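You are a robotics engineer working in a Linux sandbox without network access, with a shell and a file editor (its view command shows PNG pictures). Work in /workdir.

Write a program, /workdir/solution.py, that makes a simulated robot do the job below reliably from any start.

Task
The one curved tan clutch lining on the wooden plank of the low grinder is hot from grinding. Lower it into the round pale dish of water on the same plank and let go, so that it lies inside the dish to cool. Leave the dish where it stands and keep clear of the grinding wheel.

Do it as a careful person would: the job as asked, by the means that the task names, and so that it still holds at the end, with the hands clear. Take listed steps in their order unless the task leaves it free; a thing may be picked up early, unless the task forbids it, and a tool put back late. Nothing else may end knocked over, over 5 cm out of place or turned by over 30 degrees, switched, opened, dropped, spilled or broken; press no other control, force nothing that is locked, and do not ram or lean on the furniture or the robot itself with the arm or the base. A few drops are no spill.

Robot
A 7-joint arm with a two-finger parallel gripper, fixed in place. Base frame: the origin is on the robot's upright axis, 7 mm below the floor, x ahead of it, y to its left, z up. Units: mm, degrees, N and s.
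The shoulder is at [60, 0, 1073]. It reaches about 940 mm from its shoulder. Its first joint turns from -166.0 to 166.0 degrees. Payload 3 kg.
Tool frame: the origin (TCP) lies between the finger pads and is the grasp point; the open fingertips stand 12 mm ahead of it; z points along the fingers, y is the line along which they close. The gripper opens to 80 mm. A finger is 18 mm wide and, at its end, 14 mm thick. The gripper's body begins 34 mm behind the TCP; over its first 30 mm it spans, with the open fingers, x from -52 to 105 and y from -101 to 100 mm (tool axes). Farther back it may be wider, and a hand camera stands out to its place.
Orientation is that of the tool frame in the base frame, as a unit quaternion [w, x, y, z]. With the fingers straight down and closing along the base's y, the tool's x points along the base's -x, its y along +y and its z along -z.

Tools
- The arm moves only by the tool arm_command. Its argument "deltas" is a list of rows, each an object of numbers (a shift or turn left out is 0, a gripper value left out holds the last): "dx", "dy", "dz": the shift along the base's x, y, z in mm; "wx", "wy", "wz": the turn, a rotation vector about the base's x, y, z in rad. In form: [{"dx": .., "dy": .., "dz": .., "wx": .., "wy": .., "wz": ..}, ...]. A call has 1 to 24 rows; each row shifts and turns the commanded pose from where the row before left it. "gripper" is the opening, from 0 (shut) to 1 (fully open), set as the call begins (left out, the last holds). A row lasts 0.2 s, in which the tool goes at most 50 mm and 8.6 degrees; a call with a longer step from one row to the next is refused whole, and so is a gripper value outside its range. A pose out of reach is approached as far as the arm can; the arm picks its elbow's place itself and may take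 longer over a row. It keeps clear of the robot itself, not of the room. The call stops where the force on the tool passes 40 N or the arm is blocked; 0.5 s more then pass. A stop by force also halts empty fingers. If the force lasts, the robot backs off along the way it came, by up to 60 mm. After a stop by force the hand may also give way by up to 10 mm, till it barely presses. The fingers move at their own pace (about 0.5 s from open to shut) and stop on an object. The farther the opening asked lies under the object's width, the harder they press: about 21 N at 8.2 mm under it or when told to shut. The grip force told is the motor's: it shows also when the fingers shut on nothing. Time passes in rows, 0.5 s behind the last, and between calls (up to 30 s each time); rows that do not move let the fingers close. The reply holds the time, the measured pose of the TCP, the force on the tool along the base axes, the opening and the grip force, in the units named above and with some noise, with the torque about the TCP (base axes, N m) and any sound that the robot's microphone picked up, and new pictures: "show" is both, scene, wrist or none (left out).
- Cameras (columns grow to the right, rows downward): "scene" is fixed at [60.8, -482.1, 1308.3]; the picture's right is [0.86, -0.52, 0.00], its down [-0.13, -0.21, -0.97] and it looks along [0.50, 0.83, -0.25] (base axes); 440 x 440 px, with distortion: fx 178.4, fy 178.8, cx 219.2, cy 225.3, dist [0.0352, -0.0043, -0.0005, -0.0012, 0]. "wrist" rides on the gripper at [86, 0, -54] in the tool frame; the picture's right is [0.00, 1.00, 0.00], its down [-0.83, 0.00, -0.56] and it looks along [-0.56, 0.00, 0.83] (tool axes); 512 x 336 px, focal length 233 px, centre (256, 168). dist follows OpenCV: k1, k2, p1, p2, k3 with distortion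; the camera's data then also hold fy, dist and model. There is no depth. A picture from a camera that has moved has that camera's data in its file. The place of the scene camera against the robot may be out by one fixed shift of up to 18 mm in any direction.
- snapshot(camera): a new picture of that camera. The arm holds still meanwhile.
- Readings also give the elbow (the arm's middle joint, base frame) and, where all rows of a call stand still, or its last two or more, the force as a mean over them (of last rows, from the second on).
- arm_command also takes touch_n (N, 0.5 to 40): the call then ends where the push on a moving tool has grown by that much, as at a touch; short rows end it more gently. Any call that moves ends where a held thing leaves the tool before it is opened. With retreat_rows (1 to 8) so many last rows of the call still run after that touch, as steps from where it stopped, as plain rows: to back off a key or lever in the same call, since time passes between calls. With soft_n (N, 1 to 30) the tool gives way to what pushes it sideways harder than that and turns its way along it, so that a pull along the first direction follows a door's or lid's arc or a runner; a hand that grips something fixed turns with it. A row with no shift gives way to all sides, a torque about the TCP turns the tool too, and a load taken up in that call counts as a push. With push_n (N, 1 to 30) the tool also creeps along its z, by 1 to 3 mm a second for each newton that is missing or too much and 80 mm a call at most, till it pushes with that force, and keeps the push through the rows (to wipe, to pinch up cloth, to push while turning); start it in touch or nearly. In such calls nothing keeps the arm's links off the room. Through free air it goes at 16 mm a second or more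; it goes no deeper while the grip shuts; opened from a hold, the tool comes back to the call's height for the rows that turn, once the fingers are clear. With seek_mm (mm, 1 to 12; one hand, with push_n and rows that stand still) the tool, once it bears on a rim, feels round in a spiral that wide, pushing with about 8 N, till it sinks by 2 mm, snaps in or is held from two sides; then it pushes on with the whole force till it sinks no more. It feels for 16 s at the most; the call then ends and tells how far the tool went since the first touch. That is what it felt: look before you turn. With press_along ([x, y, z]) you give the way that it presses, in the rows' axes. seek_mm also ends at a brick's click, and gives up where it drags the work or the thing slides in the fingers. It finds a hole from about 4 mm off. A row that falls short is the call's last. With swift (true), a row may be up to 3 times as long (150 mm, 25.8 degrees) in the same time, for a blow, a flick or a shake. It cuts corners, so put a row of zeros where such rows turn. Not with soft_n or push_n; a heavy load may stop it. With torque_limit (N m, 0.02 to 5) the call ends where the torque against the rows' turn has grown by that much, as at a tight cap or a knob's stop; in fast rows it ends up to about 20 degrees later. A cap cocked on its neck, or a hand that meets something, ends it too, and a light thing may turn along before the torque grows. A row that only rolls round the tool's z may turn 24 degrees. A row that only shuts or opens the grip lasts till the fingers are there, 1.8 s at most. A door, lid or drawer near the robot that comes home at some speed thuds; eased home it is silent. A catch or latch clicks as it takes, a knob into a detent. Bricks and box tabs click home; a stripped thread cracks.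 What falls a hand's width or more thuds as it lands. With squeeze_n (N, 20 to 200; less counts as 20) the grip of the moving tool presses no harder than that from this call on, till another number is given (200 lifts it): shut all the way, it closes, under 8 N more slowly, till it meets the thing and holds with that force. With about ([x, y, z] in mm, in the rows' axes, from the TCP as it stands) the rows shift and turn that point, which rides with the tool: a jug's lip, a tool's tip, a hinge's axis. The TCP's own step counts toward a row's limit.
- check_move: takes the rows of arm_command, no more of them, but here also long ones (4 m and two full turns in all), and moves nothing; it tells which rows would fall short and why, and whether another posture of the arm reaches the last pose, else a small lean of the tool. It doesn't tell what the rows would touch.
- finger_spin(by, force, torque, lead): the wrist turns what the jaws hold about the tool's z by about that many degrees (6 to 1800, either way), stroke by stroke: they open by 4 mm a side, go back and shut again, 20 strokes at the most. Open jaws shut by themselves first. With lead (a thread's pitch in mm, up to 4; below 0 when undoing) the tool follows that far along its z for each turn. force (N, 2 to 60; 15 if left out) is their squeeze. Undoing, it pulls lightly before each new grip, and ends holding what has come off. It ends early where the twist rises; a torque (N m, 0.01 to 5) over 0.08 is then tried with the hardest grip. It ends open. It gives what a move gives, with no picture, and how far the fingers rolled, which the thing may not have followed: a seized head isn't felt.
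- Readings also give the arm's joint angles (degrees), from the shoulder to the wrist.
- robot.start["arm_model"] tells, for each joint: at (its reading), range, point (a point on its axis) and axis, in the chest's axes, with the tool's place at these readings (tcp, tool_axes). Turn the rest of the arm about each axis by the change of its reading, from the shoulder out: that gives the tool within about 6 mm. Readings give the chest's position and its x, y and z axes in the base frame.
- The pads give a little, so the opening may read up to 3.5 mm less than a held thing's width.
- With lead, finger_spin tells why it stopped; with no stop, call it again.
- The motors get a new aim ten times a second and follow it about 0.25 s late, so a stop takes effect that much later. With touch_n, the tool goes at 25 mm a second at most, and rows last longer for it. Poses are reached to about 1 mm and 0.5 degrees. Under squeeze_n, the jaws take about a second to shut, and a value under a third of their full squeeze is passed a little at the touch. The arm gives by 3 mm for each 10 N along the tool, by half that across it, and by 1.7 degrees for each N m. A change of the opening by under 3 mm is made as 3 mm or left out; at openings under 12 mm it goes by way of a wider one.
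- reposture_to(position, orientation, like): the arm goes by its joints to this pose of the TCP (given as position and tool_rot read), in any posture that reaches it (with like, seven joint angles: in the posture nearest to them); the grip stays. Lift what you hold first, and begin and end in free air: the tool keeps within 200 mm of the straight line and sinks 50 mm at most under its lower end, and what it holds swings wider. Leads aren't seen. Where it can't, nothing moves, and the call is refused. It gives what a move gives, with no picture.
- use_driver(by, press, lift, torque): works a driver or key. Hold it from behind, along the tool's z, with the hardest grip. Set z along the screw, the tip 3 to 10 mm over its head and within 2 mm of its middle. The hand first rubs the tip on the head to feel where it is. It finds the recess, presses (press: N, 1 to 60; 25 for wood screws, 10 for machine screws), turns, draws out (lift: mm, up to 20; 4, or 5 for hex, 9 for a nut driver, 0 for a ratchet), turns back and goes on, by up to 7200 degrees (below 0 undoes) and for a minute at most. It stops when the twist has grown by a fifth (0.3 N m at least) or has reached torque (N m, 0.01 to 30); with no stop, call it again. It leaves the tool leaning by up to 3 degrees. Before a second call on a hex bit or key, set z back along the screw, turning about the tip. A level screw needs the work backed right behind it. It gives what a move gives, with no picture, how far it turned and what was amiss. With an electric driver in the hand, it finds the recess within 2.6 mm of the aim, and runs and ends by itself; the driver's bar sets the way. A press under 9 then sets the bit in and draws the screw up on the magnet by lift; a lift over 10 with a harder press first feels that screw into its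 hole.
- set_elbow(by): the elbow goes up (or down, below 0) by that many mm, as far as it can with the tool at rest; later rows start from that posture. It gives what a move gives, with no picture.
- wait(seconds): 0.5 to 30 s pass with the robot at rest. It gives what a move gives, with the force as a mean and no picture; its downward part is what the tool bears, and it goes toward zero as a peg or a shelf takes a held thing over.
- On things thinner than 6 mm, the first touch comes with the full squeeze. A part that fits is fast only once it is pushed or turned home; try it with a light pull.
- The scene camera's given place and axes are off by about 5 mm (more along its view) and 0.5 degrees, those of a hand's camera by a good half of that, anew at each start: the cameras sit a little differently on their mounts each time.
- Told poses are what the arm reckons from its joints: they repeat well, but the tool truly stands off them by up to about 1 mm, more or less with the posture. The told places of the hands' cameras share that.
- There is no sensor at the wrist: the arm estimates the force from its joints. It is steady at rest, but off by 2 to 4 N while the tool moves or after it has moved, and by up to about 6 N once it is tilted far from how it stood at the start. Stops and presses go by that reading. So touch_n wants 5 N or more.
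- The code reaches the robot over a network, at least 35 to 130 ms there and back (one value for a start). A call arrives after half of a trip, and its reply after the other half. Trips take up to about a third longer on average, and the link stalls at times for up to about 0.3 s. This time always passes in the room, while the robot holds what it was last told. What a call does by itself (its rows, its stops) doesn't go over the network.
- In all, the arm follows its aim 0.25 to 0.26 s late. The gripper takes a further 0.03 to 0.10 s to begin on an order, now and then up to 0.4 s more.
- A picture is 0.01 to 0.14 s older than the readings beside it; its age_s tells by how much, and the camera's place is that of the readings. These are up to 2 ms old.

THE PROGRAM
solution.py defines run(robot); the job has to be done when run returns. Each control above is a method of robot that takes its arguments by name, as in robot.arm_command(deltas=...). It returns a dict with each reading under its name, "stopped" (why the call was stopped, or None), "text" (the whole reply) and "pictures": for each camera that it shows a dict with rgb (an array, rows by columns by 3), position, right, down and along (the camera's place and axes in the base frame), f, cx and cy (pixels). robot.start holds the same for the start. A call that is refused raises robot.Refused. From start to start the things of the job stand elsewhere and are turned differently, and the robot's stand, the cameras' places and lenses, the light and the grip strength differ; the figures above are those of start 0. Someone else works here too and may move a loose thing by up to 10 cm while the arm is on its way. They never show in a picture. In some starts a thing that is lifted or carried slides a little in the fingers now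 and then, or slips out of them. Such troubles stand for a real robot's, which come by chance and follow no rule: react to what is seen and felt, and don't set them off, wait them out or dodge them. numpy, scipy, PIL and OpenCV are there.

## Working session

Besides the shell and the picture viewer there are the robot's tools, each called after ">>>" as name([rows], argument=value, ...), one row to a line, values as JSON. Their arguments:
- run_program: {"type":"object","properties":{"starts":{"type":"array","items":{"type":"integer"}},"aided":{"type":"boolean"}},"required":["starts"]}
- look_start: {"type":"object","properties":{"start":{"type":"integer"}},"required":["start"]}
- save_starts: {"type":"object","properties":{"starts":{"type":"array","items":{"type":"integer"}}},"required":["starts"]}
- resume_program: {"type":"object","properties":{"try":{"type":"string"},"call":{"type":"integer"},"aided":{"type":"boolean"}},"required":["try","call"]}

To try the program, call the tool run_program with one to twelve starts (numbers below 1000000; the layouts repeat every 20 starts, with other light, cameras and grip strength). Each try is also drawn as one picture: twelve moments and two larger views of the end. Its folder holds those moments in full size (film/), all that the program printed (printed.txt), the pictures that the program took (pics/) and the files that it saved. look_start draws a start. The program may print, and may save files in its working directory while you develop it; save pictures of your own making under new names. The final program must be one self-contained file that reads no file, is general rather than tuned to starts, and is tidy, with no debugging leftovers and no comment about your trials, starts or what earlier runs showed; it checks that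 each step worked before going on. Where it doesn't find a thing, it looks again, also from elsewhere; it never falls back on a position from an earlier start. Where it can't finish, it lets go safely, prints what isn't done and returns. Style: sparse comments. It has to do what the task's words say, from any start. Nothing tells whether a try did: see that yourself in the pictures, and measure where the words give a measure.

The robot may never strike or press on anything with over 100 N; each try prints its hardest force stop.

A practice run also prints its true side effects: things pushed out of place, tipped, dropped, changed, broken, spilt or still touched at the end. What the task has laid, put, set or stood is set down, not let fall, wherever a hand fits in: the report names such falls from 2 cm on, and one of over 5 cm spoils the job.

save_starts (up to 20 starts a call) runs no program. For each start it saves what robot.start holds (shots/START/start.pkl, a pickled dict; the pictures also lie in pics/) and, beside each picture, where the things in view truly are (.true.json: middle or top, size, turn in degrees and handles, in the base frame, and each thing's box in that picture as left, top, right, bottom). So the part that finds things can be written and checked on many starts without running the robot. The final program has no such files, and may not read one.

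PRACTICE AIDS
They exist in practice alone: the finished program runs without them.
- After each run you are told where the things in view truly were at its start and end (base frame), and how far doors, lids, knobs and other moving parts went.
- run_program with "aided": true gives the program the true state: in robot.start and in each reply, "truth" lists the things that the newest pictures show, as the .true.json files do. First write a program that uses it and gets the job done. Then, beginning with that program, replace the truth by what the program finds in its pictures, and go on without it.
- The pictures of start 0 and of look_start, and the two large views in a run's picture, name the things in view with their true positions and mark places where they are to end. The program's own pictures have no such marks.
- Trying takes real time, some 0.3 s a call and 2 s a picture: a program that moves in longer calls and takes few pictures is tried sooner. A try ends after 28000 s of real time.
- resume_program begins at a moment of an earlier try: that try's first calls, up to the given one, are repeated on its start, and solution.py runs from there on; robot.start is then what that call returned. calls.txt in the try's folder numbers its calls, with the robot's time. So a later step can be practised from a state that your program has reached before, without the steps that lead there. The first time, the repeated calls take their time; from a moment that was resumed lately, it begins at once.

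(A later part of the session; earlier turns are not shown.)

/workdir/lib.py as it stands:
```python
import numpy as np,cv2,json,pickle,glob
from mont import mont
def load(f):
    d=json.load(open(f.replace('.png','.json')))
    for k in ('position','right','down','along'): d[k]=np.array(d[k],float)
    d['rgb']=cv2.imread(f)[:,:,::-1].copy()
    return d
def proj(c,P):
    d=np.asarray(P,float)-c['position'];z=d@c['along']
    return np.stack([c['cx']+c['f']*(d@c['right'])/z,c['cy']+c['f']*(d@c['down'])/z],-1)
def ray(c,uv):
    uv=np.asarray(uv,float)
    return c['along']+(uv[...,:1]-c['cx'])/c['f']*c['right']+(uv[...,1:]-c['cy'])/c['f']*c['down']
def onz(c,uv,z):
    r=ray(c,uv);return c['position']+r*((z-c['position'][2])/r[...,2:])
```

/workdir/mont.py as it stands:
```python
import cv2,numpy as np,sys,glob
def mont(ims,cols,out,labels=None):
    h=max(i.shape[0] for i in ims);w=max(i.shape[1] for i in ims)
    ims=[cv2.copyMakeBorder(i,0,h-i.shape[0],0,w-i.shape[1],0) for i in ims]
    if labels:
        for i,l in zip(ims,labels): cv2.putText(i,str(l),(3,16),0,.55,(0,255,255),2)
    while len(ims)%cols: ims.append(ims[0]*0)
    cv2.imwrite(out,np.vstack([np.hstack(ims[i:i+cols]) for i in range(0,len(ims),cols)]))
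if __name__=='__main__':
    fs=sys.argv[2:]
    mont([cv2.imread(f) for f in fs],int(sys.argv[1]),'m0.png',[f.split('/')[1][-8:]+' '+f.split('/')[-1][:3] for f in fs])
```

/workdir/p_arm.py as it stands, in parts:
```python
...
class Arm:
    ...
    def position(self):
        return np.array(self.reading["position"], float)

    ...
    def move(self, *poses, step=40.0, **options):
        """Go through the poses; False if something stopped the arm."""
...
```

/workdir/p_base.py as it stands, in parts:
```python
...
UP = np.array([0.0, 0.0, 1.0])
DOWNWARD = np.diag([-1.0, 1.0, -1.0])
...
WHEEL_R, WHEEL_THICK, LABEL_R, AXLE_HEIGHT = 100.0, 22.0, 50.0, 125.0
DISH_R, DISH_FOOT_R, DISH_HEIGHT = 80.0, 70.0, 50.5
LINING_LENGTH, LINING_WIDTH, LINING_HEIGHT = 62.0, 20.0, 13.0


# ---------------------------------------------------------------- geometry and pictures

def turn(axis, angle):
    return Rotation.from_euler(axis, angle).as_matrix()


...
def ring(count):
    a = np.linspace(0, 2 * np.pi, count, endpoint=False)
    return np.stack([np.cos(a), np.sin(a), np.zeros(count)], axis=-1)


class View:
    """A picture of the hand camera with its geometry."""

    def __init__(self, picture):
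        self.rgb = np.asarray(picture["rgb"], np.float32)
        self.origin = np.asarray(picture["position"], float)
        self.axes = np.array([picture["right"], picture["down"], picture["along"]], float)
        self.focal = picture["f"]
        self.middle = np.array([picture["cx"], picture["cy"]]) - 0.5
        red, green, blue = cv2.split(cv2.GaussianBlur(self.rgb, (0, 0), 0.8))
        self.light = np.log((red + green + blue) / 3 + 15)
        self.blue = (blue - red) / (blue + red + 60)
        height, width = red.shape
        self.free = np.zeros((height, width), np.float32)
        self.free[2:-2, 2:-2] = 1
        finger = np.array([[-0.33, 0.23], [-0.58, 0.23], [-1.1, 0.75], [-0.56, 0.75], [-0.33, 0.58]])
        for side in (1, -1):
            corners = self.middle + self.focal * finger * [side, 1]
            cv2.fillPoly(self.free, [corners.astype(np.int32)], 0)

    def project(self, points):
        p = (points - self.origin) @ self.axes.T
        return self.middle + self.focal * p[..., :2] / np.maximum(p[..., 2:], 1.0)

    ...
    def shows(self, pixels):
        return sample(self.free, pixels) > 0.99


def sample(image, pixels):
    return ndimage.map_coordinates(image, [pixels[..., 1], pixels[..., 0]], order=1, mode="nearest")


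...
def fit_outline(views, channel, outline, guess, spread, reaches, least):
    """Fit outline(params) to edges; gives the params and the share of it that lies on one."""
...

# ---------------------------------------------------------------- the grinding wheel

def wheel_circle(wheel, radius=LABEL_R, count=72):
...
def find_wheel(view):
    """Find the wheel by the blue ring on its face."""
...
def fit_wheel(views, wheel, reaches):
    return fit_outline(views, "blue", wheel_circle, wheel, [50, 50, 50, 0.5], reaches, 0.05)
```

View /workdir/m0.png

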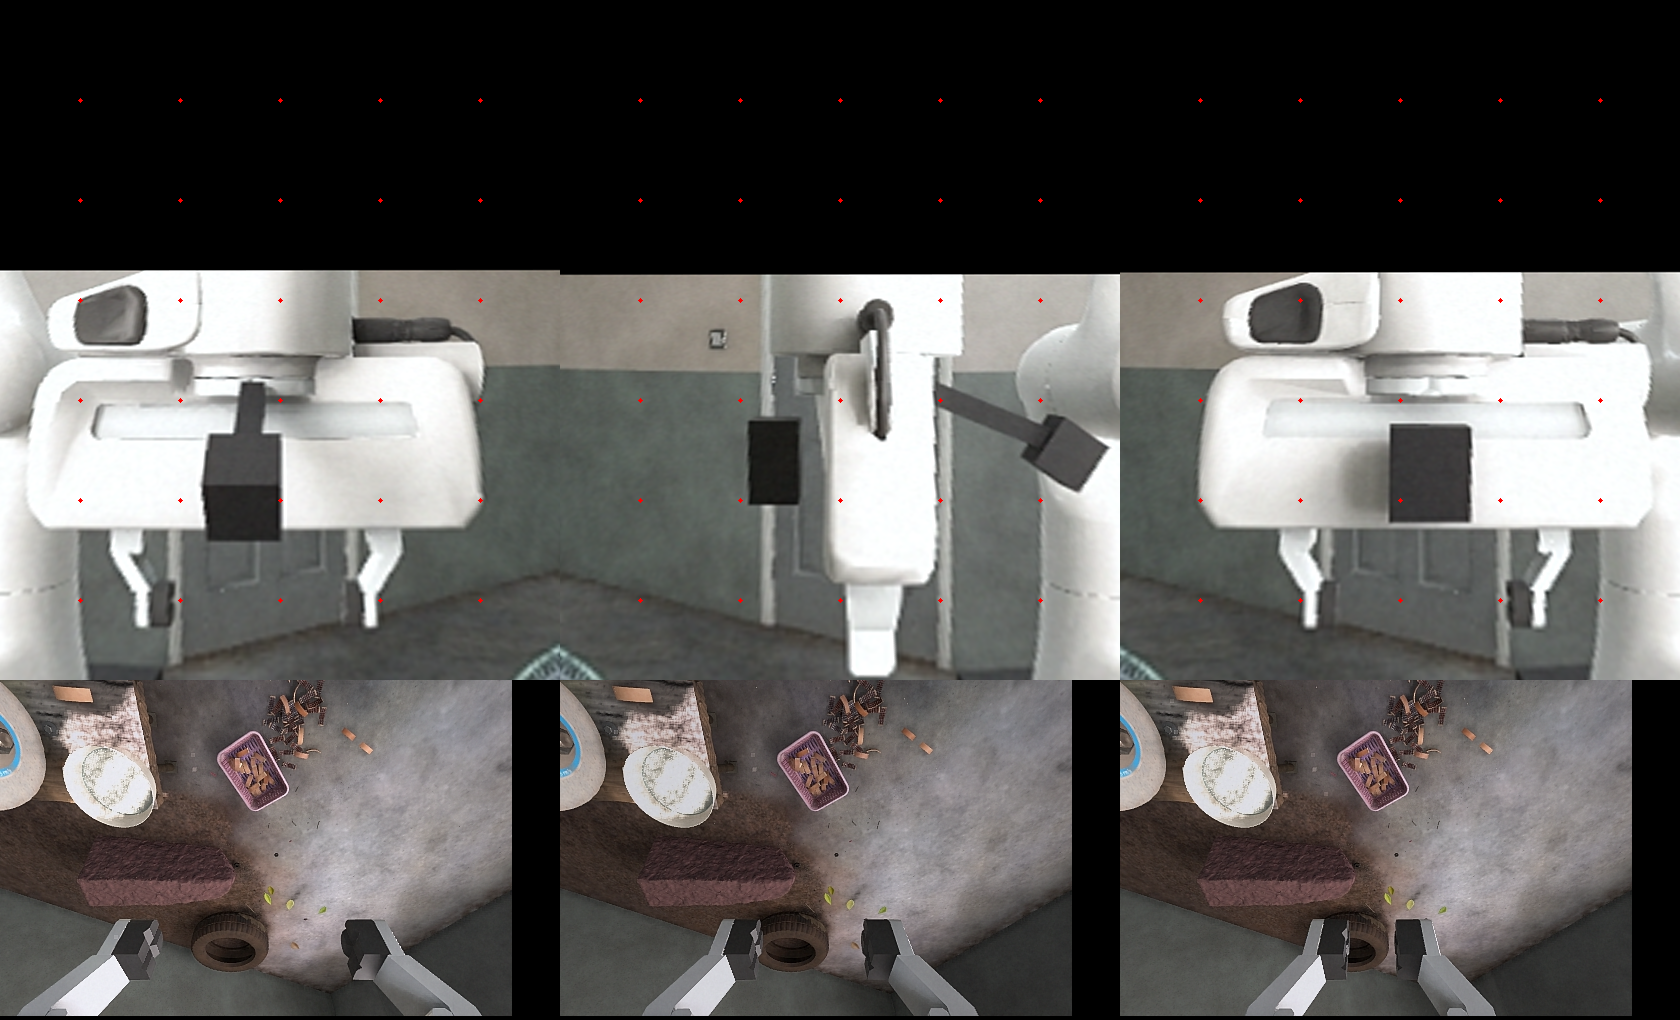

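```bash
cd /workdir; cat > p_collect.py <<'EOF'

import pickle
CAMERA_AT = np.array([86.0, 0.0, -54.0])
CAMERA_PITCH = np.radians(34.2)
def viewpoint(eye, target):
    sight = target - eye
    pitch = np.arctan2(np.hypot(*sight[:2]), -sight[2]) - CAMERA_PITCH
    rotation = turn("z", np.arctan2(sight[1], sight[0])) @ turn("y", -pitch) @ DOWNWARD
    return eye - rotation @ CAMERA_AT, rotation

def run(robot):
    arm=Arm(robot);log=[];T={}
    def look(tag):
        r=robot.snapshot(camera='wrist');T.update({t['name']:t for t in r['truth']})
        log.append(dict(tag=tag,pic=r['pictures']['wrist'],truth=dict(T),pos=arm.position,rot=arm.rotation,grip=arm.reading['grip_width']))
        return View(r['pictures']['wrist'])
    up=(np.r_[arm.position[:2],max(arm.position[2],880)],arm.rotation)
    wheel=None
    for h in (0,-30,30):
        Z=turn('z',np.radians(h))
        arm.move(*([up] if h==0 else []),viewpoint(Z@[380,0,930],Z@[760,0,650]))
        wheel=find_wheel(look('S'))
        if wheel is not None:break
    print(h,wheel)
    if wheel is not None:
        B=lambda *p:wheel[:3]-UP*AXLE_HEIGHT+turn('z',wheel[3])@p
        arm.move(viewpoint(B(-250,100,300),B(-60,40,50)));look('A')
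        arm.move(viewpoint(B(-220,-120,290),B(-60,10,50)));look('B')
        L=np.array(T['clutch lining']['centre'])
        l=(L-B(0,0,0))@turn('z',wheel[3])
        arm.move(viewpoint(B(min(l[0]-90,-190),l[1]-50,170),L+UP*10));look('C')
    pickle.dump(log,open('log.pkl','wb'))
EOF
cat p_base.py p_arm.py p_collect.py > solution.py
```

```text
(no output)
```

>>> run_program(starts=[7,8,17,25,27,29,22,32,16,19,13,14], aided=true)

```text
start 7: the program ran to its end; ended at 10 s after 8 calls; force stops 0; side effects: none; picture: runs/005_start7/film.png
truly, at the start (base frame, mm): clutch lining middle [685.0, 221.0, 550.0], turned -32.0 degrees; water dish middle [743.0, 321.0, 569.0], turned 134.0 degrees
truly, at the end (base frame, mm): clutch lining middle [685.0, 221.0, 550.0], turned -32.0 degrees; water dish middle [743.0, 321.0, 569.0], turned 134.0 degrees; low grinder wheel middle [993.0, 133.0, 669.0], turned to -0.0 degrees (shut 0.0, open 360.0)
truly, parts that move: low grinder wheel turns from 0 (shut) to 360 (open) degrees: -0 at the start, -0 to -0 on the way, -0 at the end; low grinder switch turns from -12 (shut) to 12 (open) degrees: -12 at the start, -12 to -12 on the way, -12 at the end
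0 [ 8.06131909e+02  1.79301306e+02  6.64707855e+02 -2.52574383e-01]

start 8: the program ran to its end; ended at 10 s after 8 calls; force stops 0; side effects: none; picture: runs/005_start8/film.png
truly, at the start (base frame, mm): clutch lining middle [706.0, 199.0, 550.0], turned 65.0 degrees; water dish middle [729.0, 339.0, 569.0], turned -50.0 degrees
truly, at the end (base frame, mm): clutch lining middle [706.0, 199.0, 550.0], turned 65.0 degrees; water dish middle [729.0, 339.0, 569.0], turned -50.0 degrees; low grinder wheel middle [983.0, 180.0, 669.0], turned to -0.0 degrees (shut 0.0, open 360.0)
truly, parts that move: low grinder wheel turns from 0 (shut) to 360 (open) degrees: -0 at the start, -0 to -0 on the way, -0 at the end; low grinder switch turns from -12 (shut) to 12 (open) degrees: -12 at the start, -12 to -12 on the way, -12 at the end
0 [ 7.98001693e+02  2.21332707e+02  6.70610573e+02 -1.99042729e-01]

start 17: the program ran to its end; ended at 8 s after 8 calls; force stops 0; side effects: none; picture: runs/005_start17/film.png
truly, at the start (base frame, mm): clutch lining middle [627.0, 155.0, 566.0], turned 81.0 degrees; water dish middle [663.0, 278.0, 585.0], turned 167.0 degrees
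truly, at the end (base frame, mm): clutch lining middle [627.0, 155.0, 566.0], turned 81.0 degrees; water dish middle [663.0, 278.0, 585.0], turned 167.0 degrees; low grinder wheel middle [917.0, 115.0, 685.0], turned to -0.0 degrees (shut 0.0, open 360.0)
truly, parts that move: low grinder wheel turns from 0 (shut) to 360 (open) degrees: -0 at the start, -0 to -0 on the way, -0 at the end; low grinder switch turns from -12 (shut) to 12 (open) degrees: -12 at the start, -12 to -12 on the way, -12 at the end
0 [ 7.34768074e+02  1.67529990e+02  6.84759947e+02 -2.47087487e-01]

start 25: the program ran to its end; ended at 12 s after 8 calls; force stops 0; side effects: none; picture: runs/005_start25/film.png
truly, at the start (base frame, mm): clutch lining middle [552.0, 215.0, 550.0], turned -77.0 degrees; water dish middle [607.0, 323.0, 569.0], turned -42.0 degrees
truly, at the end (base frame, mm): clutch lining middle [552.0, 215.0, 550.0], turned -77.0 degrees; water dish middle [607.0, 323.0, 569.0], turned -42.0 degrees; low grinder wheel middle [878.0, 144.0, 669.0], turned to -0.0 degrees (shut 0.0, open 360.0)
truly, parts that move: low grinder wheel turns from 0 (shut) to 360 (open) degrees: -0 at the start, -0 to -0 on the way, -0 at the end; low grinder switch turns from -12 (shut) to 12 (open) degrees: -12 at the start, -12 to -12 on the way, -12 at the end
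0 [ 6.95942393e+02  1.85591679e+02  6.71694290e+02 -2.33978426e-01]

start 27: the program ran to its end; ended at 10 s after 8 calls; force stops 0; side effects: none; picture: runs/005_start27/film.png
truly, at the start (base frame, mm): clutch lining middle [685.0, 221.0, 550.0], turned -32.0 degrees; water dish middle [743.0, 321.0, 569.0], turned 134.0 degrees
truly, at the end (base frame, mm): clutch lining middle [685.0, 221.0, 550.0], turned -32.0 degrees; water dish middle [743.0, 321.0, 569.0], turned 134.0 degrees; low grinder wheel middle [993.0, 133.0, 668.0], turned to -0.0 degrees (shut 0.0, open 360.0)
truly, parts that move: low grinder wheel turns from 0 (shut) to 360 (open) degrees: -0 at the start, -0 to -0 on the way, -0 at the end; low grinder switch turns from -12 (shut) to 12 (open) degrees: -12 at the start, -12 to -12 on the way, -12 at the end
0 [ 8.07837965e+02  1.85148284e+02  6.71375309e+02 -2.38577779e-01]

start 29: the program ran to its end; ended at 8 s after 8 calls; force stops 0; side effects: none; picture: runs/005_start29/film.png
truly, at the start (base frame, mm): clutch lining middle [628.0, 176.0, 557.0], turned 90.0 degrees; water dish middle [680.0, 307.0, 575.0], turned -131.0 degrees
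truly, at the end (base frame, mm): clutch lining middle [628.0, 176.0, 557.0], turned 90.0 degrees; water dish middle [680.0, 307.0, 575.0], turned -131.0 degrees; low grinder wheel middle [918.0, 123.0, 675.0], turned to -0.0 degrees (shut 0.0, open 360.0)
truly, parts that move: low grinder wheel turns from 0 (shut) to 360 (open) degrees: -0 at the start, -0 to -0 on the way, -0 at the end
0 [ 7.26315748e+02  1.78872275e+02  6.80706035e+02 -2.82969436e-01]

start 22: the program ran to its end; ended at 9 s after 8 calls; force stops 0; side effects: none; picture: runs/005_start22/film.png
truly, at the start (base frame, mm): clutch lining middle [663.0, 268.0, 565.0], turned -111.0 degrees; water dish middle [722.0, 432.0, 584.0], turned 85.0 degrees
truly, at the end (base frame, mm): clutch lining middle [663.0, 268.0, 565.0], turned -111.0 degrees; water dish middle [722.0, 432.0, 584.0], turned 85.0 degrees; low grinder wheel middle [950.0, 240.0, 683.0], turned to -0.0 degrees (shut 0.0, open 360.0)
truly, parts that move: low grinder wheel turns from 0 (shut) to 360 (open) degrees: -0 at the start, -0 to -0 on the way, -0 at the end; low grinder switch turns from -12 (shut) to 12 (open) degrees: -12 at the start, -12 to -12 on the way, -12 at the end
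0 [ 7.64103297e+02  2.74147779e+02  6.84822390e+02 -1.89657309e-01]

start 32: the program ran to its end; ended at 8 s after 8 calls; force stops 0; side effects: none; picture: runs/005_start32/film.png
truly, at the start (base frame, mm): clutch lining middle [649.0, 213.0, 548.0], turned -24.0 degrees; water dish middle [684.0, 334.0, 567.0], turned 17.0 degrees
truly, at the end (base frame, mm): clutch lining middle [649.0, 213.0, 548.0], turned -24.0 degrees; water dish middle [684.0, 334.0, 567.0], turned 17.0 degrees; low grinder wheel middle [938.0, 188.0, 667.0], turned to -0.0 degrees (shut 0.0, open 360.0)
truly, parts that move: low grinder wheel turns from 0 (shut) to 360 (open) degrees: -0 at the start, -0 to -0 on the way, -0 at the end; low grinder switch turns from -12 (shut) to 12 (open) degrees: -12 at the start, -12 to -12 on the way, -12 at the end
0 [ 7.48178520e+02  2.22785355e+02  6.68992726e+02 -1.75834473e-01]

start 16: the program ran to its end; ended at 10 s after 8 calls; force stops 0; side effects: none; picture: runs/005_start16/film.png
truly, at the start (base frame, mm): clutch lining middle [652.0, 193.0, 548.0], turned -12.0 degrees; water dish middle [640.0, 351.0, 567.0], turned 39.0 degrees
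truly, at the end (base frame, mm): clutch lining middle [652.0, 193.0, 548.0], turned -12.0 degrees; water dish middle [640.0, 351.0, 567.0], turned 39.0 degrees; low grinder wheel middle [918.0, 206.0, 667.0], turned to -0.0 degrees (shut 0.0, open 360.0)
truly, parts that move: low grinder wheel turns from 0 (shut) to 360 (open) degrees: -0 at the start, -0 to -0 on the way, -0 at the end; low grinder switch turns from -12 (shut) to 12 (open) degrees: -12 at the start, -12 to -12 on the way, -12 at the end
0 [ 7.26375923e+02  2.28854943e+02  6.70133715e+02 -1.39075810e-01]

start 19: the program ran to its end; ended at 9 s after 8 calls; force stops 0; side effects: none; picture: runs/005_start19/film.png
truly, at the start (base frame, mm): clutch lining middle [617.0, 165.0, 547.0], turned -59.0 degrees; water dish middle [661.0, 288.0, 566.0], turned -6.0 degrees
truly, at the end (base frame, mm): clutch lining middle [617.0, 165.0, 547.0], turned -59.0 degrees; water dish middle [661.0, 288.0, 566.0], turned -6.0 degrees; low grinder wheel middle [898.0, 116.0, 665.0], turned to -0.0 degrees (shut 0.0, open 360.0)
truly, parts that move: low grinder wheel turns from 0 (shut) to 360 (open) degrees: -0 at the start, -0 to -0 on the way, -0 at the end; low grinder switch turns from -12 (shut) to 12 (open) degrees: -12 at the start, -12 to -12 on the way, -12 at the end
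0 [ 7.19540396e+02  1.73959817e+02  6.65417397e+02 -2.86687679e-01]

start 13: the program ran to its end; ended at 11 s after 8 calls; force stops 0; side effects: none; picture: runs/005_start13/film.png
truly, at the start (base frame, mm): clutch lining middle [639.0, 68.0, 550.0], turned -62.0 degrees; water dish middle [696.0, 207.0, 569.0], turned -167.0 degrees; fan rotor middle [684.0, -458.0, 529.0], turned to 0.0 degrees (shut 0.0, open 360.0)
truly, at the end (base frame, mm): clutch lining middle [639.0, 68.0, 550.0], turned -62.0 degrees; water dish middle [696.0, 207.0, 569.0], turned -167.0 degrees; low grinder wheel middle [937.0, 21.0, 668.0], turned to -0.0 degrees (shut 0.0, open 360.0)
truly, parts that move: fan rotor turns from 0 (shut) to 360 (open) degrees: 0 at the start, 0 to 0 on the way, 0 at the end; low grinder wheel turns from 0 (shut) to 360 (open) degrees: -0 at the start, -0 to -0 on the way, -0 at the end
0 [ 7.50419264e+02  8.60852670e+01  6.75335406e+02 -3.09568203e-01]

start 14: the program ran to its end; ended at 9 s after 8 calls; force stops 0; side effects: none; picture: runs/005_start14/film.png
truly, at the start (base frame, mm): clutch lining middle [688.0, 166.0, 559.0], turned -138.0 degrees; water dish middle [617.0, 249.0, 578.0], turned -142.0 degrees
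truly, at the end (base frame, mm): clutch lining middle [688.0, 166.0, 559.0], turned -138.0 degrees; water dish middle [617.0, 249.0, 578.0], turned -142.0 degrees; low grinder wheel middle [897.0, 93.0, 677.0], turned to -0.0 degrees (shut 0.0, open 360.0); low grinder switch middle [892.0, 33.0, 590.0], turned to -12.0 degrees (shut -12.0, open 12.0)
truly, parts that move: low grinder wheel turns from 0 (shut) to 360 (open) degrees: -0 at the start, -0 to -0 on the way, -0 at the end; low grinder switch turns from -12 (shut) to 12 (open) degrees: -12 at the start, -12 to -12 on the way, -12 at the end
0 [ 7.17968310e+02  1.47539037e+02  6.74330432e+02 -2.66846977e-01]
```

```bash
cd /workdir; cat > t5.py <<'EOF'
from lib import *
import sys
fs=sorted(glob.glob(sys.argv[1]+'/log.pkl'));ims=[];lab=[]
for f in fs:
    for e in pickle.load(open(f,'rb')):
        if e['tag']==sys.argv[2]: ims.append(e['pic']['rgb'][:,:,::-1].copy());lab.append(f.split('/')[1])
mont(ims,3,'m0.png',lab)
EOF
python3 t5.py 'runs/005*' C
```

```text
(no output)
```

View /workdir/m0.png

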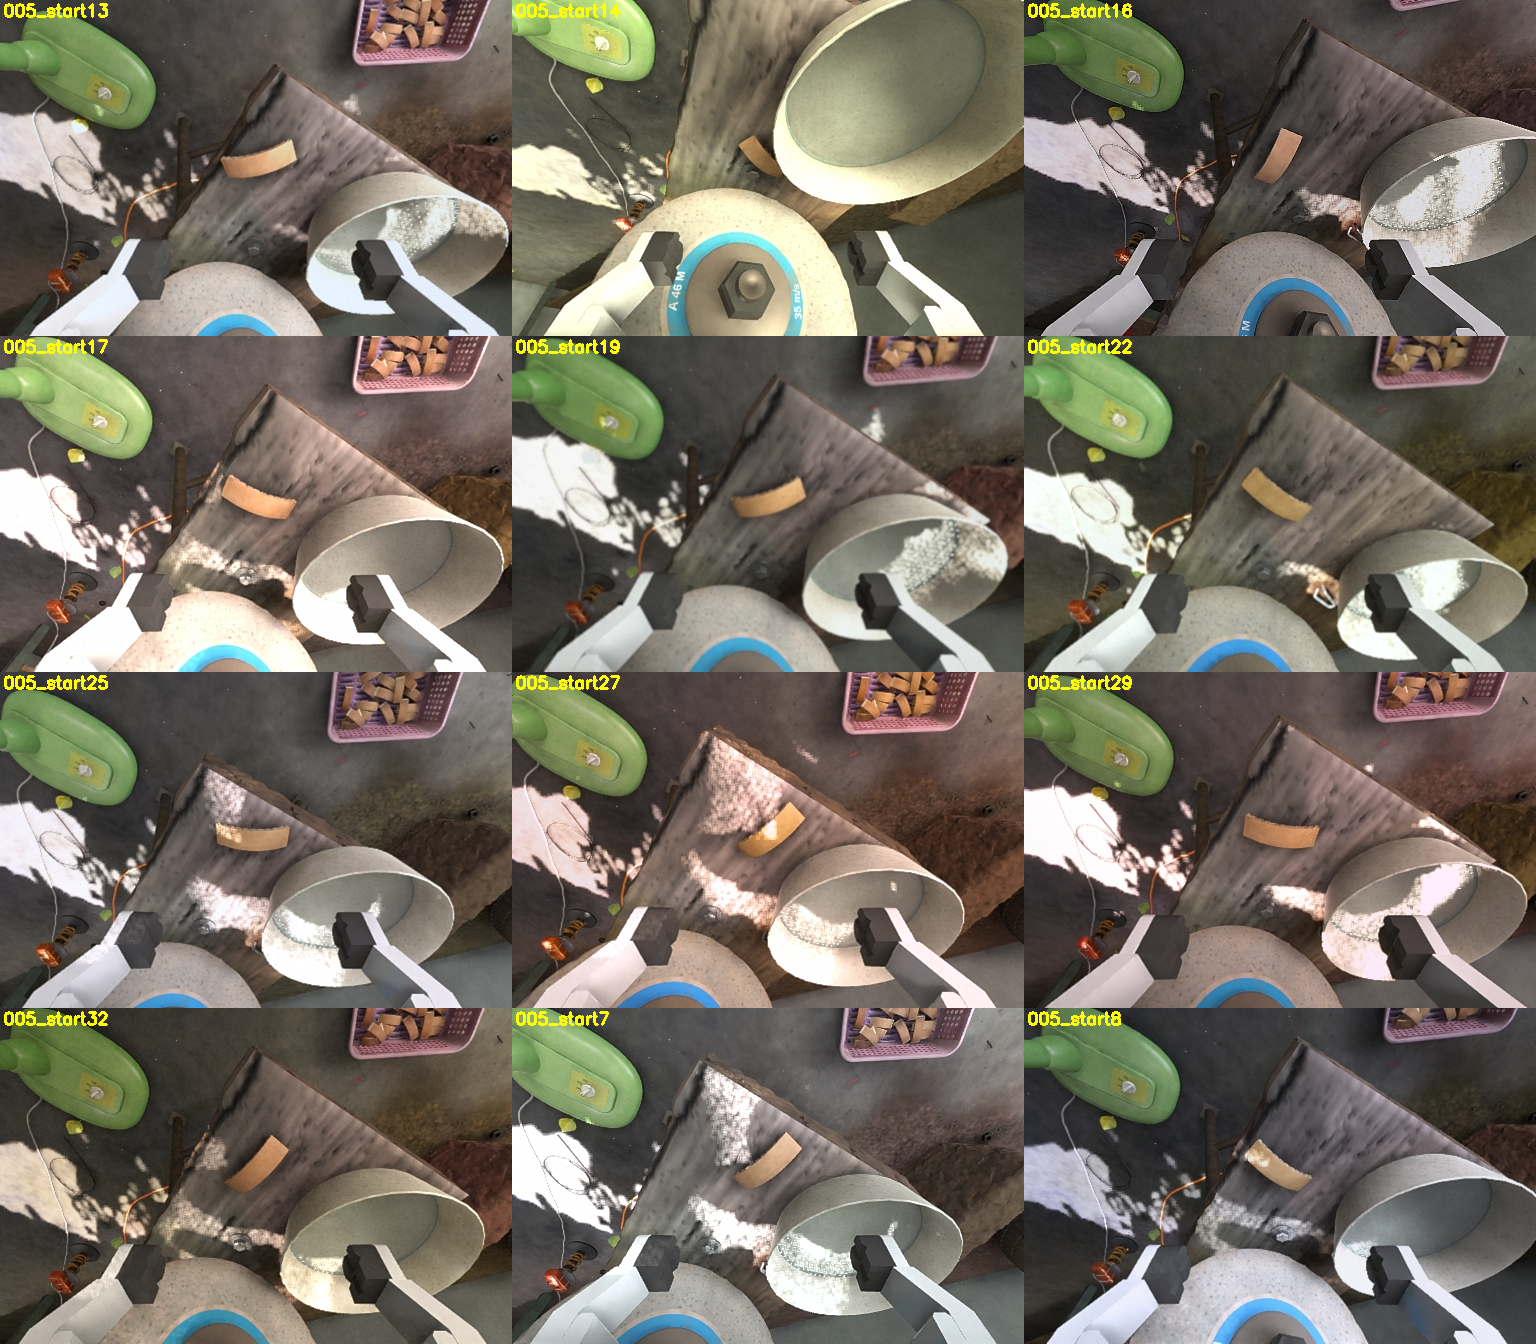

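```bash
cd /workdir; python3 t5.py 'runs/005*' B
```

```text
(no output)
```

View /workdir/m0.png

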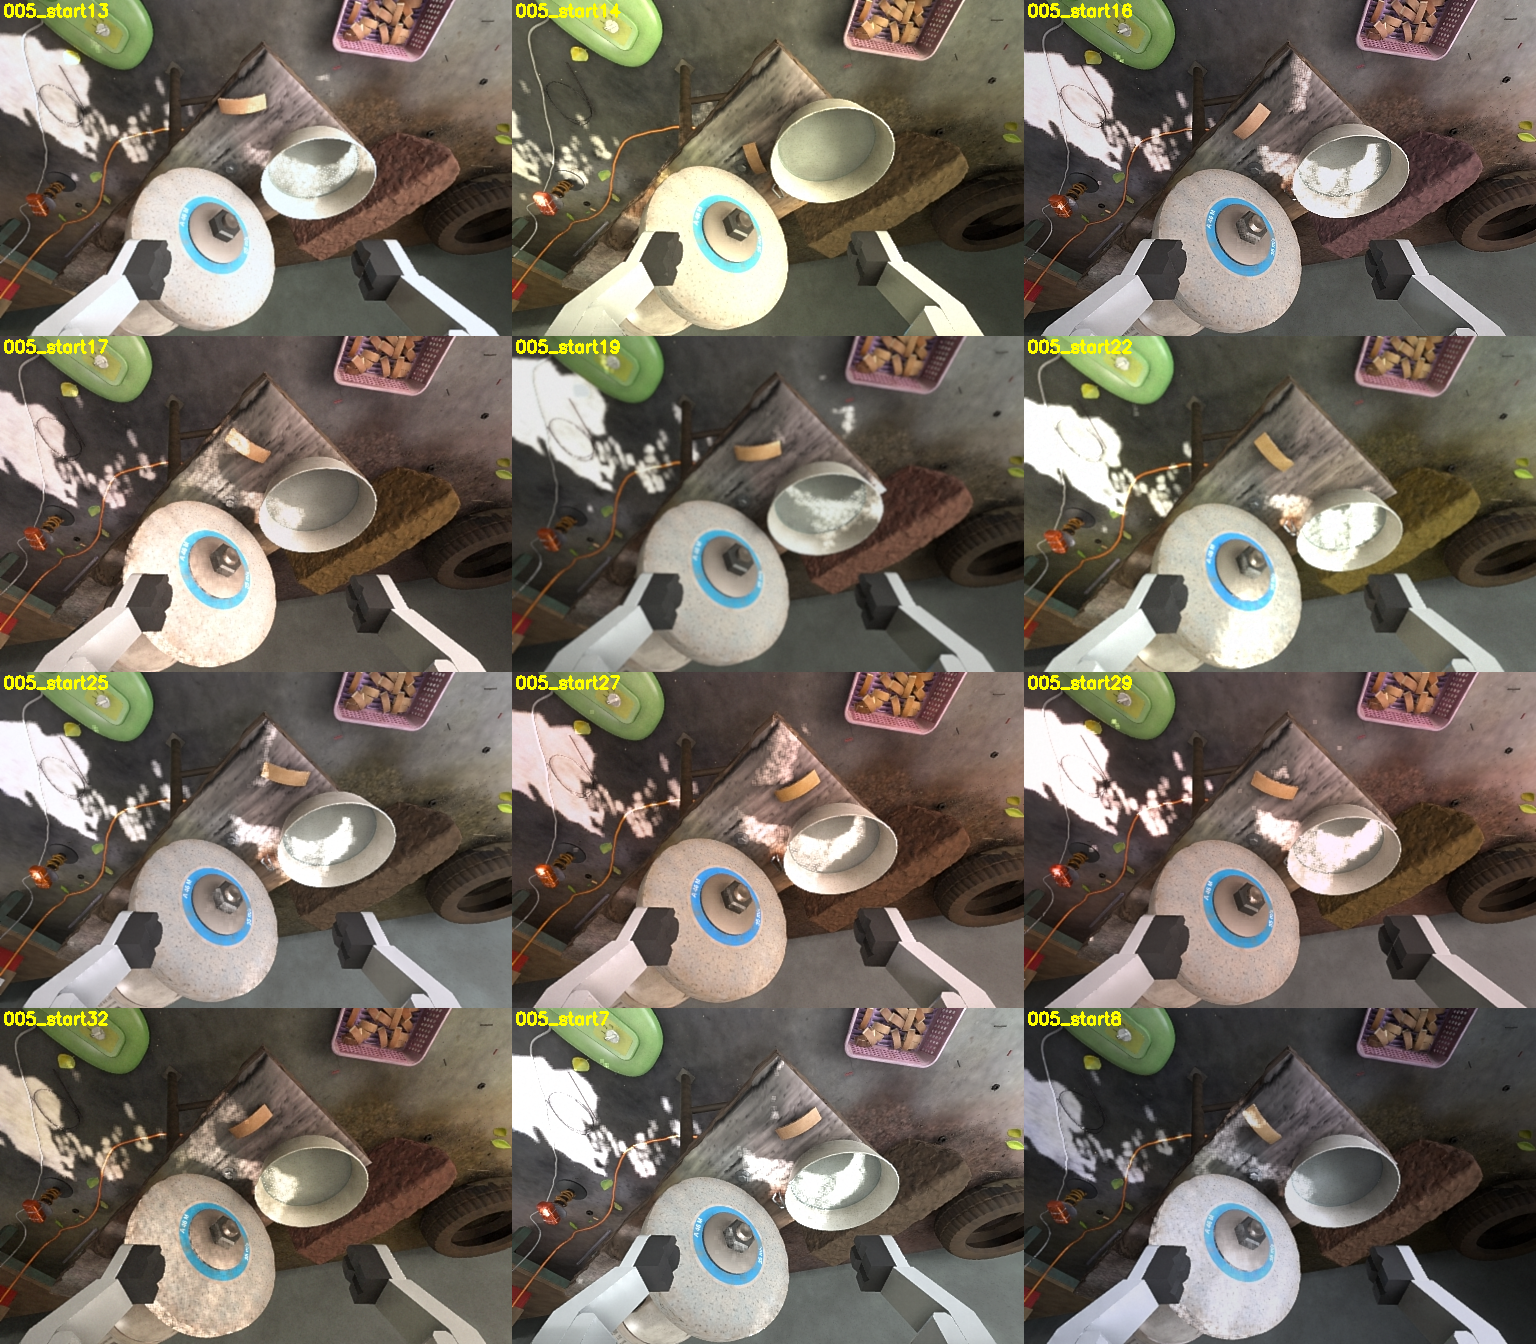

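>>> save_starts(starts=[40,41,42,43,44,45,46,47,48,49,50,51,52,53,54,55,56,57,58,59])

```text
shots/40: start.pkl, pics/000_scene.true.json, pics/000_wrist.true.json
shots/41: start.pkl, pics/000_scene.true.json, pics/000_wrist.true.json
shots/42: start.pkl, pics/000_scene.true.json, pics/000_wrist.true.json
shots/43: start.pkl, pics/000_scene.true.json, pics/000_wrist.true.json
shots/44: start.pkl, pics/000_scene.true.json, pics/000_wrist.true.json
shots/45: start.pkl, pics/000_scene.true.json, pics/000_wrist.true.json
shots/46: start.pkl, pics/000_scene.true.json, pics/000_wrist.true.json
shots/47: start.pkl, pics/000_scene.true.json, pics/000_wrist.true.json
shots/48: start.pkl, pics/000_scene.true.json, pics/000_wrist.true.json
shots/49: start.pkl, pics/000_scene.true.json, pics/000_wrist.true.json
shots/50: start.pkl, pics/000_scene.true.json, pics/000_wrist.true.json
shots/51: start.pkl, pics/000_scene.true.json, pics/000_wrist.true.json
shots/52: start.pkl, pics/000_scene.true.json, pics/000_wrist.true.json
shots/53: start.pkl, pics/000_scene.true.json, pics/000_wrist.true.json
shots/54: start.pkl, pics/000_scene.true.json, pics/000_wrist.true.json
shots/55: start.pkl, pics/000_scene.true.json, pics/000_wrist.true.json
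shots/56: start.pkl, pics/000_scene.true.json, pics/000_wrist.true.json
shots/57: start.pkl, pics/000_scene.true.json, pics/000_wrist.true.json
shots/58: start.pkl, pics/000_scene.true.json, pics/000_wrist.true.json
shots/59: start.pkl, pics/000_scene.true.json, pics/000_wrist.true.json
```

```bash
cd /workdir; cat > t6.py <<'EOF'
from lib import *
from p_base import *
ims=[]
for s in (0,3,14,28,5,36):
    d=pickle.load(open(f'shots/{s}/start.pkl','rb'));c=d['pictures']['wrist']
    R=Rotation.from_quat(np.roll(d['tool_rot'],-1)).as_matrix()
    print((c['position']-d['position'])@R,c['along']@R)
    im=cv2.resize(c['rgb'][:,:,::-1],None,fx=4,fy=4,interpolation=cv2.INTER_CUBIC)
    for sg in (1,-1):
        for p in ([9,47.5,12],[9,47.5,-6],[-9,47.5,-6]):
            q=proj(c,d['position']+R@(np.array(p)*[1,sg,1]))*4
            cv2.circle(im,tuple(q.astype(int).tolist()),2,(0,0,255),-1)
    ims.append(np.hstack([im[900:1260,400:760],im[900:1260,1300:1680]]))
mont(ims,2,'m0.png')
seen={}
for s in range(60):
    T={t['name']:t for t in json.load(open(f'shots/{s}/pics/000_wrist.true.json'))['things']}
    seen.setdefault(tuple(T['clutch lining']['centre'][:2]),[]).append(s)
print(seen.values())
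EOF
python3 t6.py
```

```text
[ 84.9   0.5 -54.3] [-5.632e-01 -3.000e-04  8.263e-01]
[ 84.8   0.8 -54.3] [-5.616e-01  7.000e-04  8.274e-01]
[ 84.7   0.8 -54.1] [-5.621e-01  8.000e-04  8.270e-01]
[ 84.9   0.3 -54.1] [-5.628e-01 -7.000e-04  8.265e-01]
[ 84.69163051   0.7        -54.26949163] [-0.56224707  0.0015      0.82702615]
[ 84.99903      0.56999903 -54.        ] [-0.56299887 -0.001126    0.8264    ]
dict_values([[0, 20, 40], [1, 21, 41], [2, 22, 42], [3, 23, 43], [4, 24, 44], [5, 25, 45], [6, 26, 46], [7, 27, 47], [8], [9, 29, 49], [10, 30, 50], [11, 31, 51], [12], [13, 33], [14, 54], [15, 35, 55], [16, 36], [17], [18, 38, 58], [19, 39], [28, 48], [32, 52], [34], [37, 57], [53], [56], [59]])
```

View /workdir/m0.png

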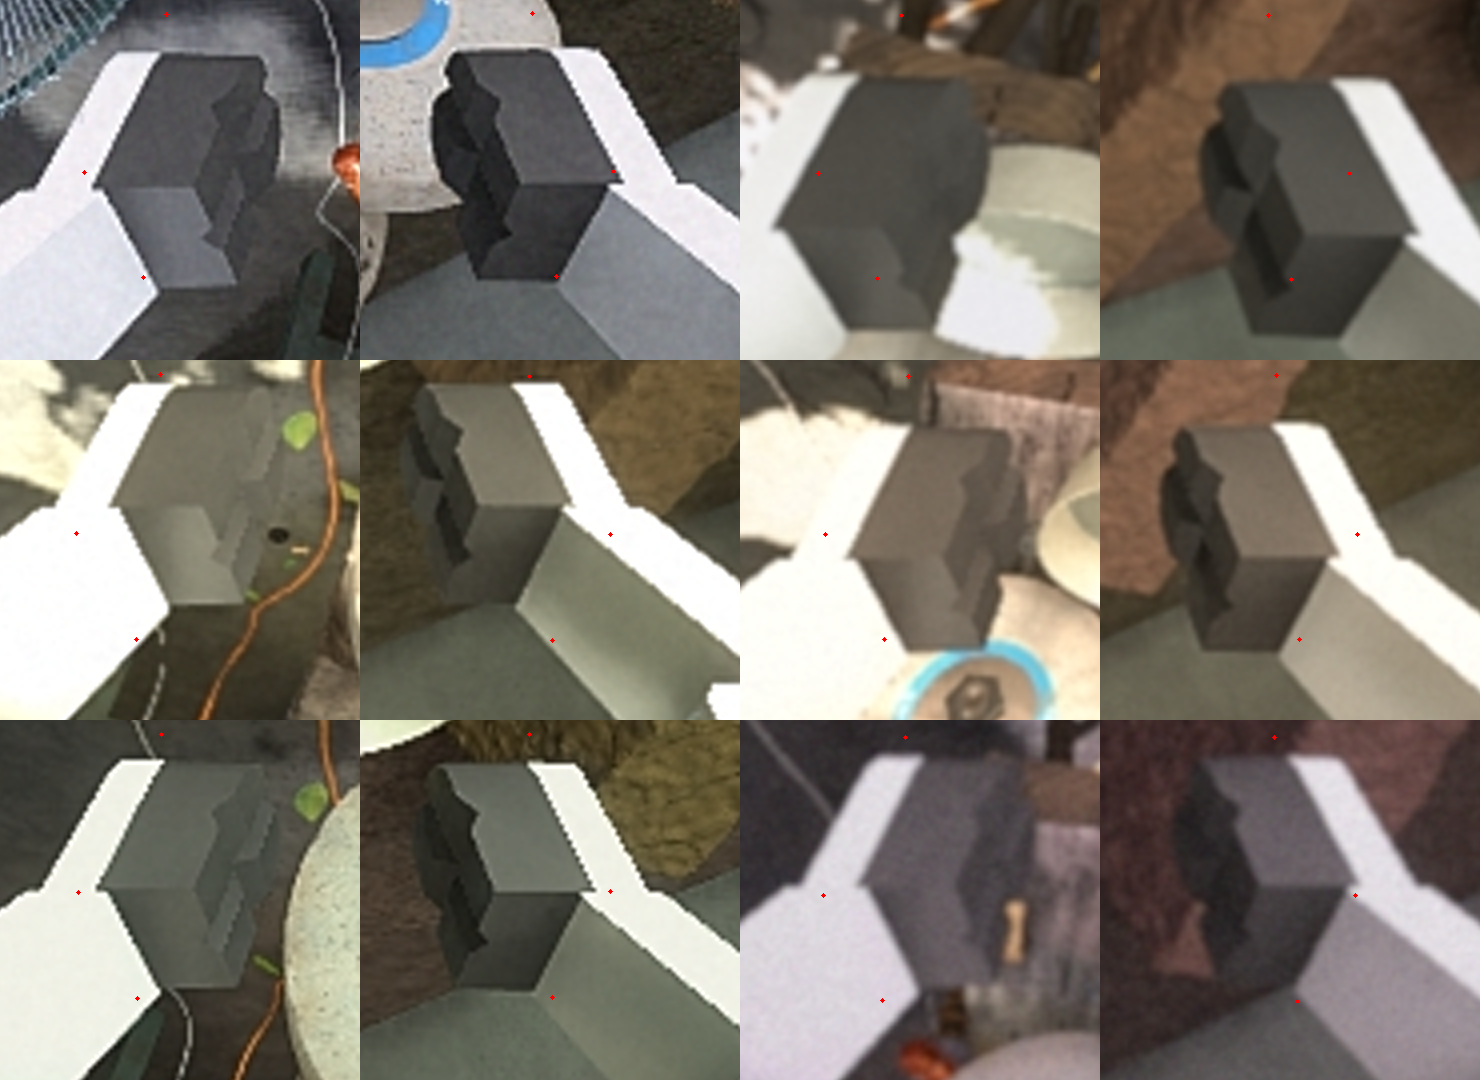

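```bash
cd /workdir; python3 - <<'EOF'
s=open('p_base.py').read()
s=s.replace('''    def __init__(self, picture):
        self.rgb = np.asarray(picture["rgb"], np.float32)
        self.origin = np.asarray(picture["position"], float)
        self.axes = np.array([picture["right"], picture["down"], picture["along"]], float)
''','''    def __init__(self, picture, mount_error=(0.0, 0.0, 0.0)):
        self.rgb = np.asarray(picture["rgb"], np.float32)
        self.axes = np.array([picture["right"], picture["down"], picture["along"]], float)
        self.origin = np.asarray(picture["position"], float) + np.asarray(mount_error) @ self.axes
''')
s=s.replace('''        height, width = red.shape
''','''        self.tan = np.log((0.6 * red + 0.4 * green + 15) / (blue + 15))
        height, width = red.shape
''')
s=s.replace('''LINING_LENGTH, LINING_WIDTH, LINING_HEIGHT = 62.0, 20.0, 13.0
''','''LINING_LENGTH, LINING_WIDTH, LINING_HEIGHT = 62.0, 20.0, 13.0

# The hand, in the tool frame.
CAMERA_AT = np.array([84.8, 0.6, -54.2])
CAMERA_AXES = np.array([[0.0, 1.0, 0.0], [-0.8268, 0.0, -0.5625], [-0.5625, 0.0, 0.8268]])
PAD_SEAMS = np.array([[[8.7, 47.5, 6.0], [8.7, 47.5, -5.5]], [[7.0, 46.5, -7.0], [-7.0, 46.5, -7.0]]])
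''')
s=s.replace('''# ---------------------------------------------------------------- the grinding wheel
''','''def grid(*axes):
    return np.stack(np.meshgrid(*axes, indexing="ij"), axis=-1).reshape(-1, len(axes))


def find_mount_error(view):
    """How far the camera sits off its told place, from the seams of the open fingers' pads."""
    image = np.sqrt(cv2.GaussianBlur(view.rgb.mean(axis=2), (0, 0), 0.8))
    error = np.zeros(3)
    for reach, count in ((10.0, 27), (1.5, 21)):
        trials = error + grid(*[np.linspace(-reach, reach, count)] * 3)
        score = np.zeros(len(trials))
        for side in (1, -1):
            for seam in PAD_SEAMS * [1, side, 1]:
                p = (np.linspace(*seam, 12) - CAMERA_AT) @ CAMERA_AXES.T - trials[:, None]
                pixels = view.middle + view.focal * p[..., :2] / p[..., 2:]
                outward = np.array([1.5 * side, 0.0])
                rise = sample(image, pixels + outward) - sample(image, pixels - outward)
                score += np.sqrt(np.maximum(rise, 0)).sum(axis=1)
        error = trials[score.argmax()]
    return error


# ---------------------------------------------------------------- the grinding wheel
''')
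s+='''

def on_plank(wheel, points):
    """Plank coordinates (along the axle from the wheel's face, to its left, up) to the base frame."""
    return wheel[:3] - AXLE_HEIGHT * UP + np.asarray(points, float) @ turn("z", wheel[3]).T


def from_base(wheel, points):
    return (points - wheel[:3] + AXLE_HEIGHT * UP) @ turn("z", wheel[3])


# ---------------------------------------------------------------- the dish

def dish_rim(dish):
    return dish + DISH_R * ring(90)


def find_dish(view, wheel):
    """The middle of the dish's rim, or None."""
    middles = on_plank(wheel, grid(np.arange(-220, 40, 3.0), np.arange(-130, 230, 3.0), [DISH_HEIGHT]))
    circle = ring(40)
    inner, outer = (view.project(middles[:, None] + r * circle) for r in (DISH_R - 3, DISH_R + 4))
    fall = np.clip(sample(view.light, inner) - sample(view.light, outer), -0.1, 0.4)
    score = np.mean(fall * view.shows(outer), axis=1)
    best, best_share = None, 0.4
    for _ in range(3):
        middle = middles[score.argmax()]
        score[np.linalg.norm(middles - middle, axis=1) < 12] = -1
        dish, share = fit_outline([view], "light", dish_rim, middle, [10, 10, 3], (5, 3, 2), 0.04)
        if share > best_share:
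            best, best_share = dish, share
    return best, best_share
'''
open('p_base.py','w').write(s)
EOF
cat > t7.py <<'EOF'
from lib import *
from p_base import *
import time
np.set_printoptions(precision=1,suppress=True,linewidth=200)
E=np.array([find_mount_error(View(load(f'shots/{s}/pics/000_wrist.png'))) for s in range(60)])
print(E.mean(0),E.std(0),abs(E).max(0))
res={}
for f in sorted(glob.glob('runs/005*/log.pkl')):
    log=pickle.load(open(f,'rb'))
    es=np.array([find_mount_error(View(e['pic'])) for e in log]);err=np.median(es,0)
    for name,er in (('raw',np.zeros(3)),('cal',err-E.mean(0))):
        vs=[View(e['pic'],er) for e in log]
        w=find_wheel(vs[0]);w,sh=fit_wheel(vs[:3],w,(8,4,2))
        T=log[-1]['truth'];D=T['water dish'];zt=(sum(D['foot_top_z'])/2+D['centre'][2])/2-25.4
        zt=(zt+(sum(T['clutch lining']['foot_top_z'])/2+T['clutch lining']['centre'][2])/2-6.5)/2
        t=time.time();ds=[find_dish(v,w) for v in vs];t=time.time()-t
        de=[d-np.r_[D['centre'][:2],zt+DISH_HEIGHT] if d is not None else np.full(3,np.nan) for d,_ in ds]
        res.setdefault(name,[]).append(np.r_[w[2]-zt,np.ravel(de)])
    print(f[9:16],es.std(0),round(sh,2),res['cal'][-1],np.array([s*100 for _,s in ds]),round(t/4,2))
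for k,v in res.items(): print(k,np.nanmean(v,0),np.nanstd(v,0))
print(T)
EOF
python3 t7.py
```

```text
[-0.7  0.9  1.1] [1.8 1.8 3.3] [4.5 4.5 8.6]
start13 [0.1 0.1 0. ] 0.92 [127.8 -10.8  -6.4  15.5  -2.4   0.9   9.3  -6.3  -4.7  10.3  -4.   -4.5   4. ] [87.8 87.8 91.1 56.7] 0.12
start14 [0. 0. 0.] 0.89 [125.6  -8.2  -7.7  11.8  -2.3   2.5   6.7  -4.6  -3.9   7.2  -1.4  -1.3   3. ] [91.1 96.7 95.6 68.9] 0.16
start16 [0. 0. 0.] 0.95 [126.4  -4.9 -12.1   9.6  -2.9  -1.3   7.   -2.4  -6.8   6.5   nan   nan   nan] [82.2 88.9 95.6 40. ] 0.14
start17 [0.1 0.1 0.1] 0.88 [125.7  -9.3  -8.4  12.7  -2.6   2.7   8.4  -6.3  -4.1   9.2  -2.1  -2.8   4.2] [92.2 91.1 90.  72.2] 0.17
start19 [0.1 0.1 0.1] 0.92 [126.5 -10.2 -12.4  16.2  -4.4   1.2   9.5  -6.6  -6.2  11.   -3.5  -4.1   3.9] [91.1 90.  92.2 73.3] 0.14
start22 [0.1 0.1 0.1] 0.93 [126.6 -13.7 -22.9  16.1  -5.1  -1.9   9.7  -5.   -8.7   9.5  -3.2  -5.3   2.8] [67.8 87.8 82.2 53.3] 0.15
start25 [0.1 0.  0. ] 0.94 [127.4  -6.   -9.7  13.1  -2.7   0.8   8.5  -4.3  -5.2   9.7  -3.   -2.1   3.7] [77.8 85.6 93.3 71.1] 0.14
start27 [0.  0.  0.1] 0.93 [128.1 -14.  -10.7  17.1  -2.6   1.3  10.   -5.4  -5.7  10.1  -4.   -2.4   4.8] [91.1 85.6 88.9 72.2] 0.15
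start29 [0.1 0.  0. ] 0.94 [126.1  -9.6 -10.9  11.   -6.1  -0.1   9.7  -5.9  -5.1   7.5  -2.4  -3.7   2.8] [96.7 83.3 88.9 70. ] 0.15
start32 [0.1 0.  0.1] 0.95 [126.7  -9.8 -11.9  12.9  -3.7   0.1   7.9  -5.1  -6.2   8.2  -2.5  -3.5   3. ] [97.8 82.2 94.4 74.4] 0.14
start7/ [0.  0.1 0.1] 0.98 [126.1 -10.7 -11.8   9.4  -4.2  -1.2   6.6  -4.6  -6.3   6.   -2.6  -2.8   1.7] [91.1 84.4 91.1 71.1] 0.15
start8/ [0.1 0.  0. ] 0.89 [127.3 -12.8 -14.2  16.2  -3.3   0.6   9.3  -5.6  -6.8  10.2  -3.5  -4.7   4.4] [82.2 84.4 93.3 56.7] 0.13
raw [126.9  -9.3 -12.2  13.5  -3.2  -0.4   8.4  -4.2  -6.    8.6  -1.9  -3.7   3.2] [2.4 4.2 4.8 3.7 2.5 2.6 3.7 3.1 2.4 3.4 2.8 1.6 3.1]
cal [126.7 -10.  -11.6  13.5  -3.5   0.4   8.6  -5.2  -5.8   8.8  -2.9  -3.4   3.5] [0.8 2.7 4.  2.6 1.2 1.4 1.2 1.1 1.3 1.6 0.8 1.2 0.8]
{'clutch lining': {'name': 'clutch lining', 'centre': [706.0, 199.0, 550.0], 'size': [62.0, 20.0, 13.0], 'yaw': 65.0, 'tilt': 0, 'foot_top_z': [543.0, 556.0]}, 'water dish': {'name': 'water dish', 'centre': [729.0, 339.0, 569.0], 'size': [164.0, 160.0, 51.0], 'yaw': -50.0, 'tilt': 0, 'foot_top_z': [543.0, 594.0]}, 'low grinder wheel': {'name': 'low grinder wheel', 'centre': [983.0, 180.0, 669.0], 'moves': 'turns', 'axis': [0.98, -0.22, 0.0], 'pivot': [808.0, 219.0, 669.0], 'now': -0.0, 'shut_open': [0.0, 360.0]}}
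```

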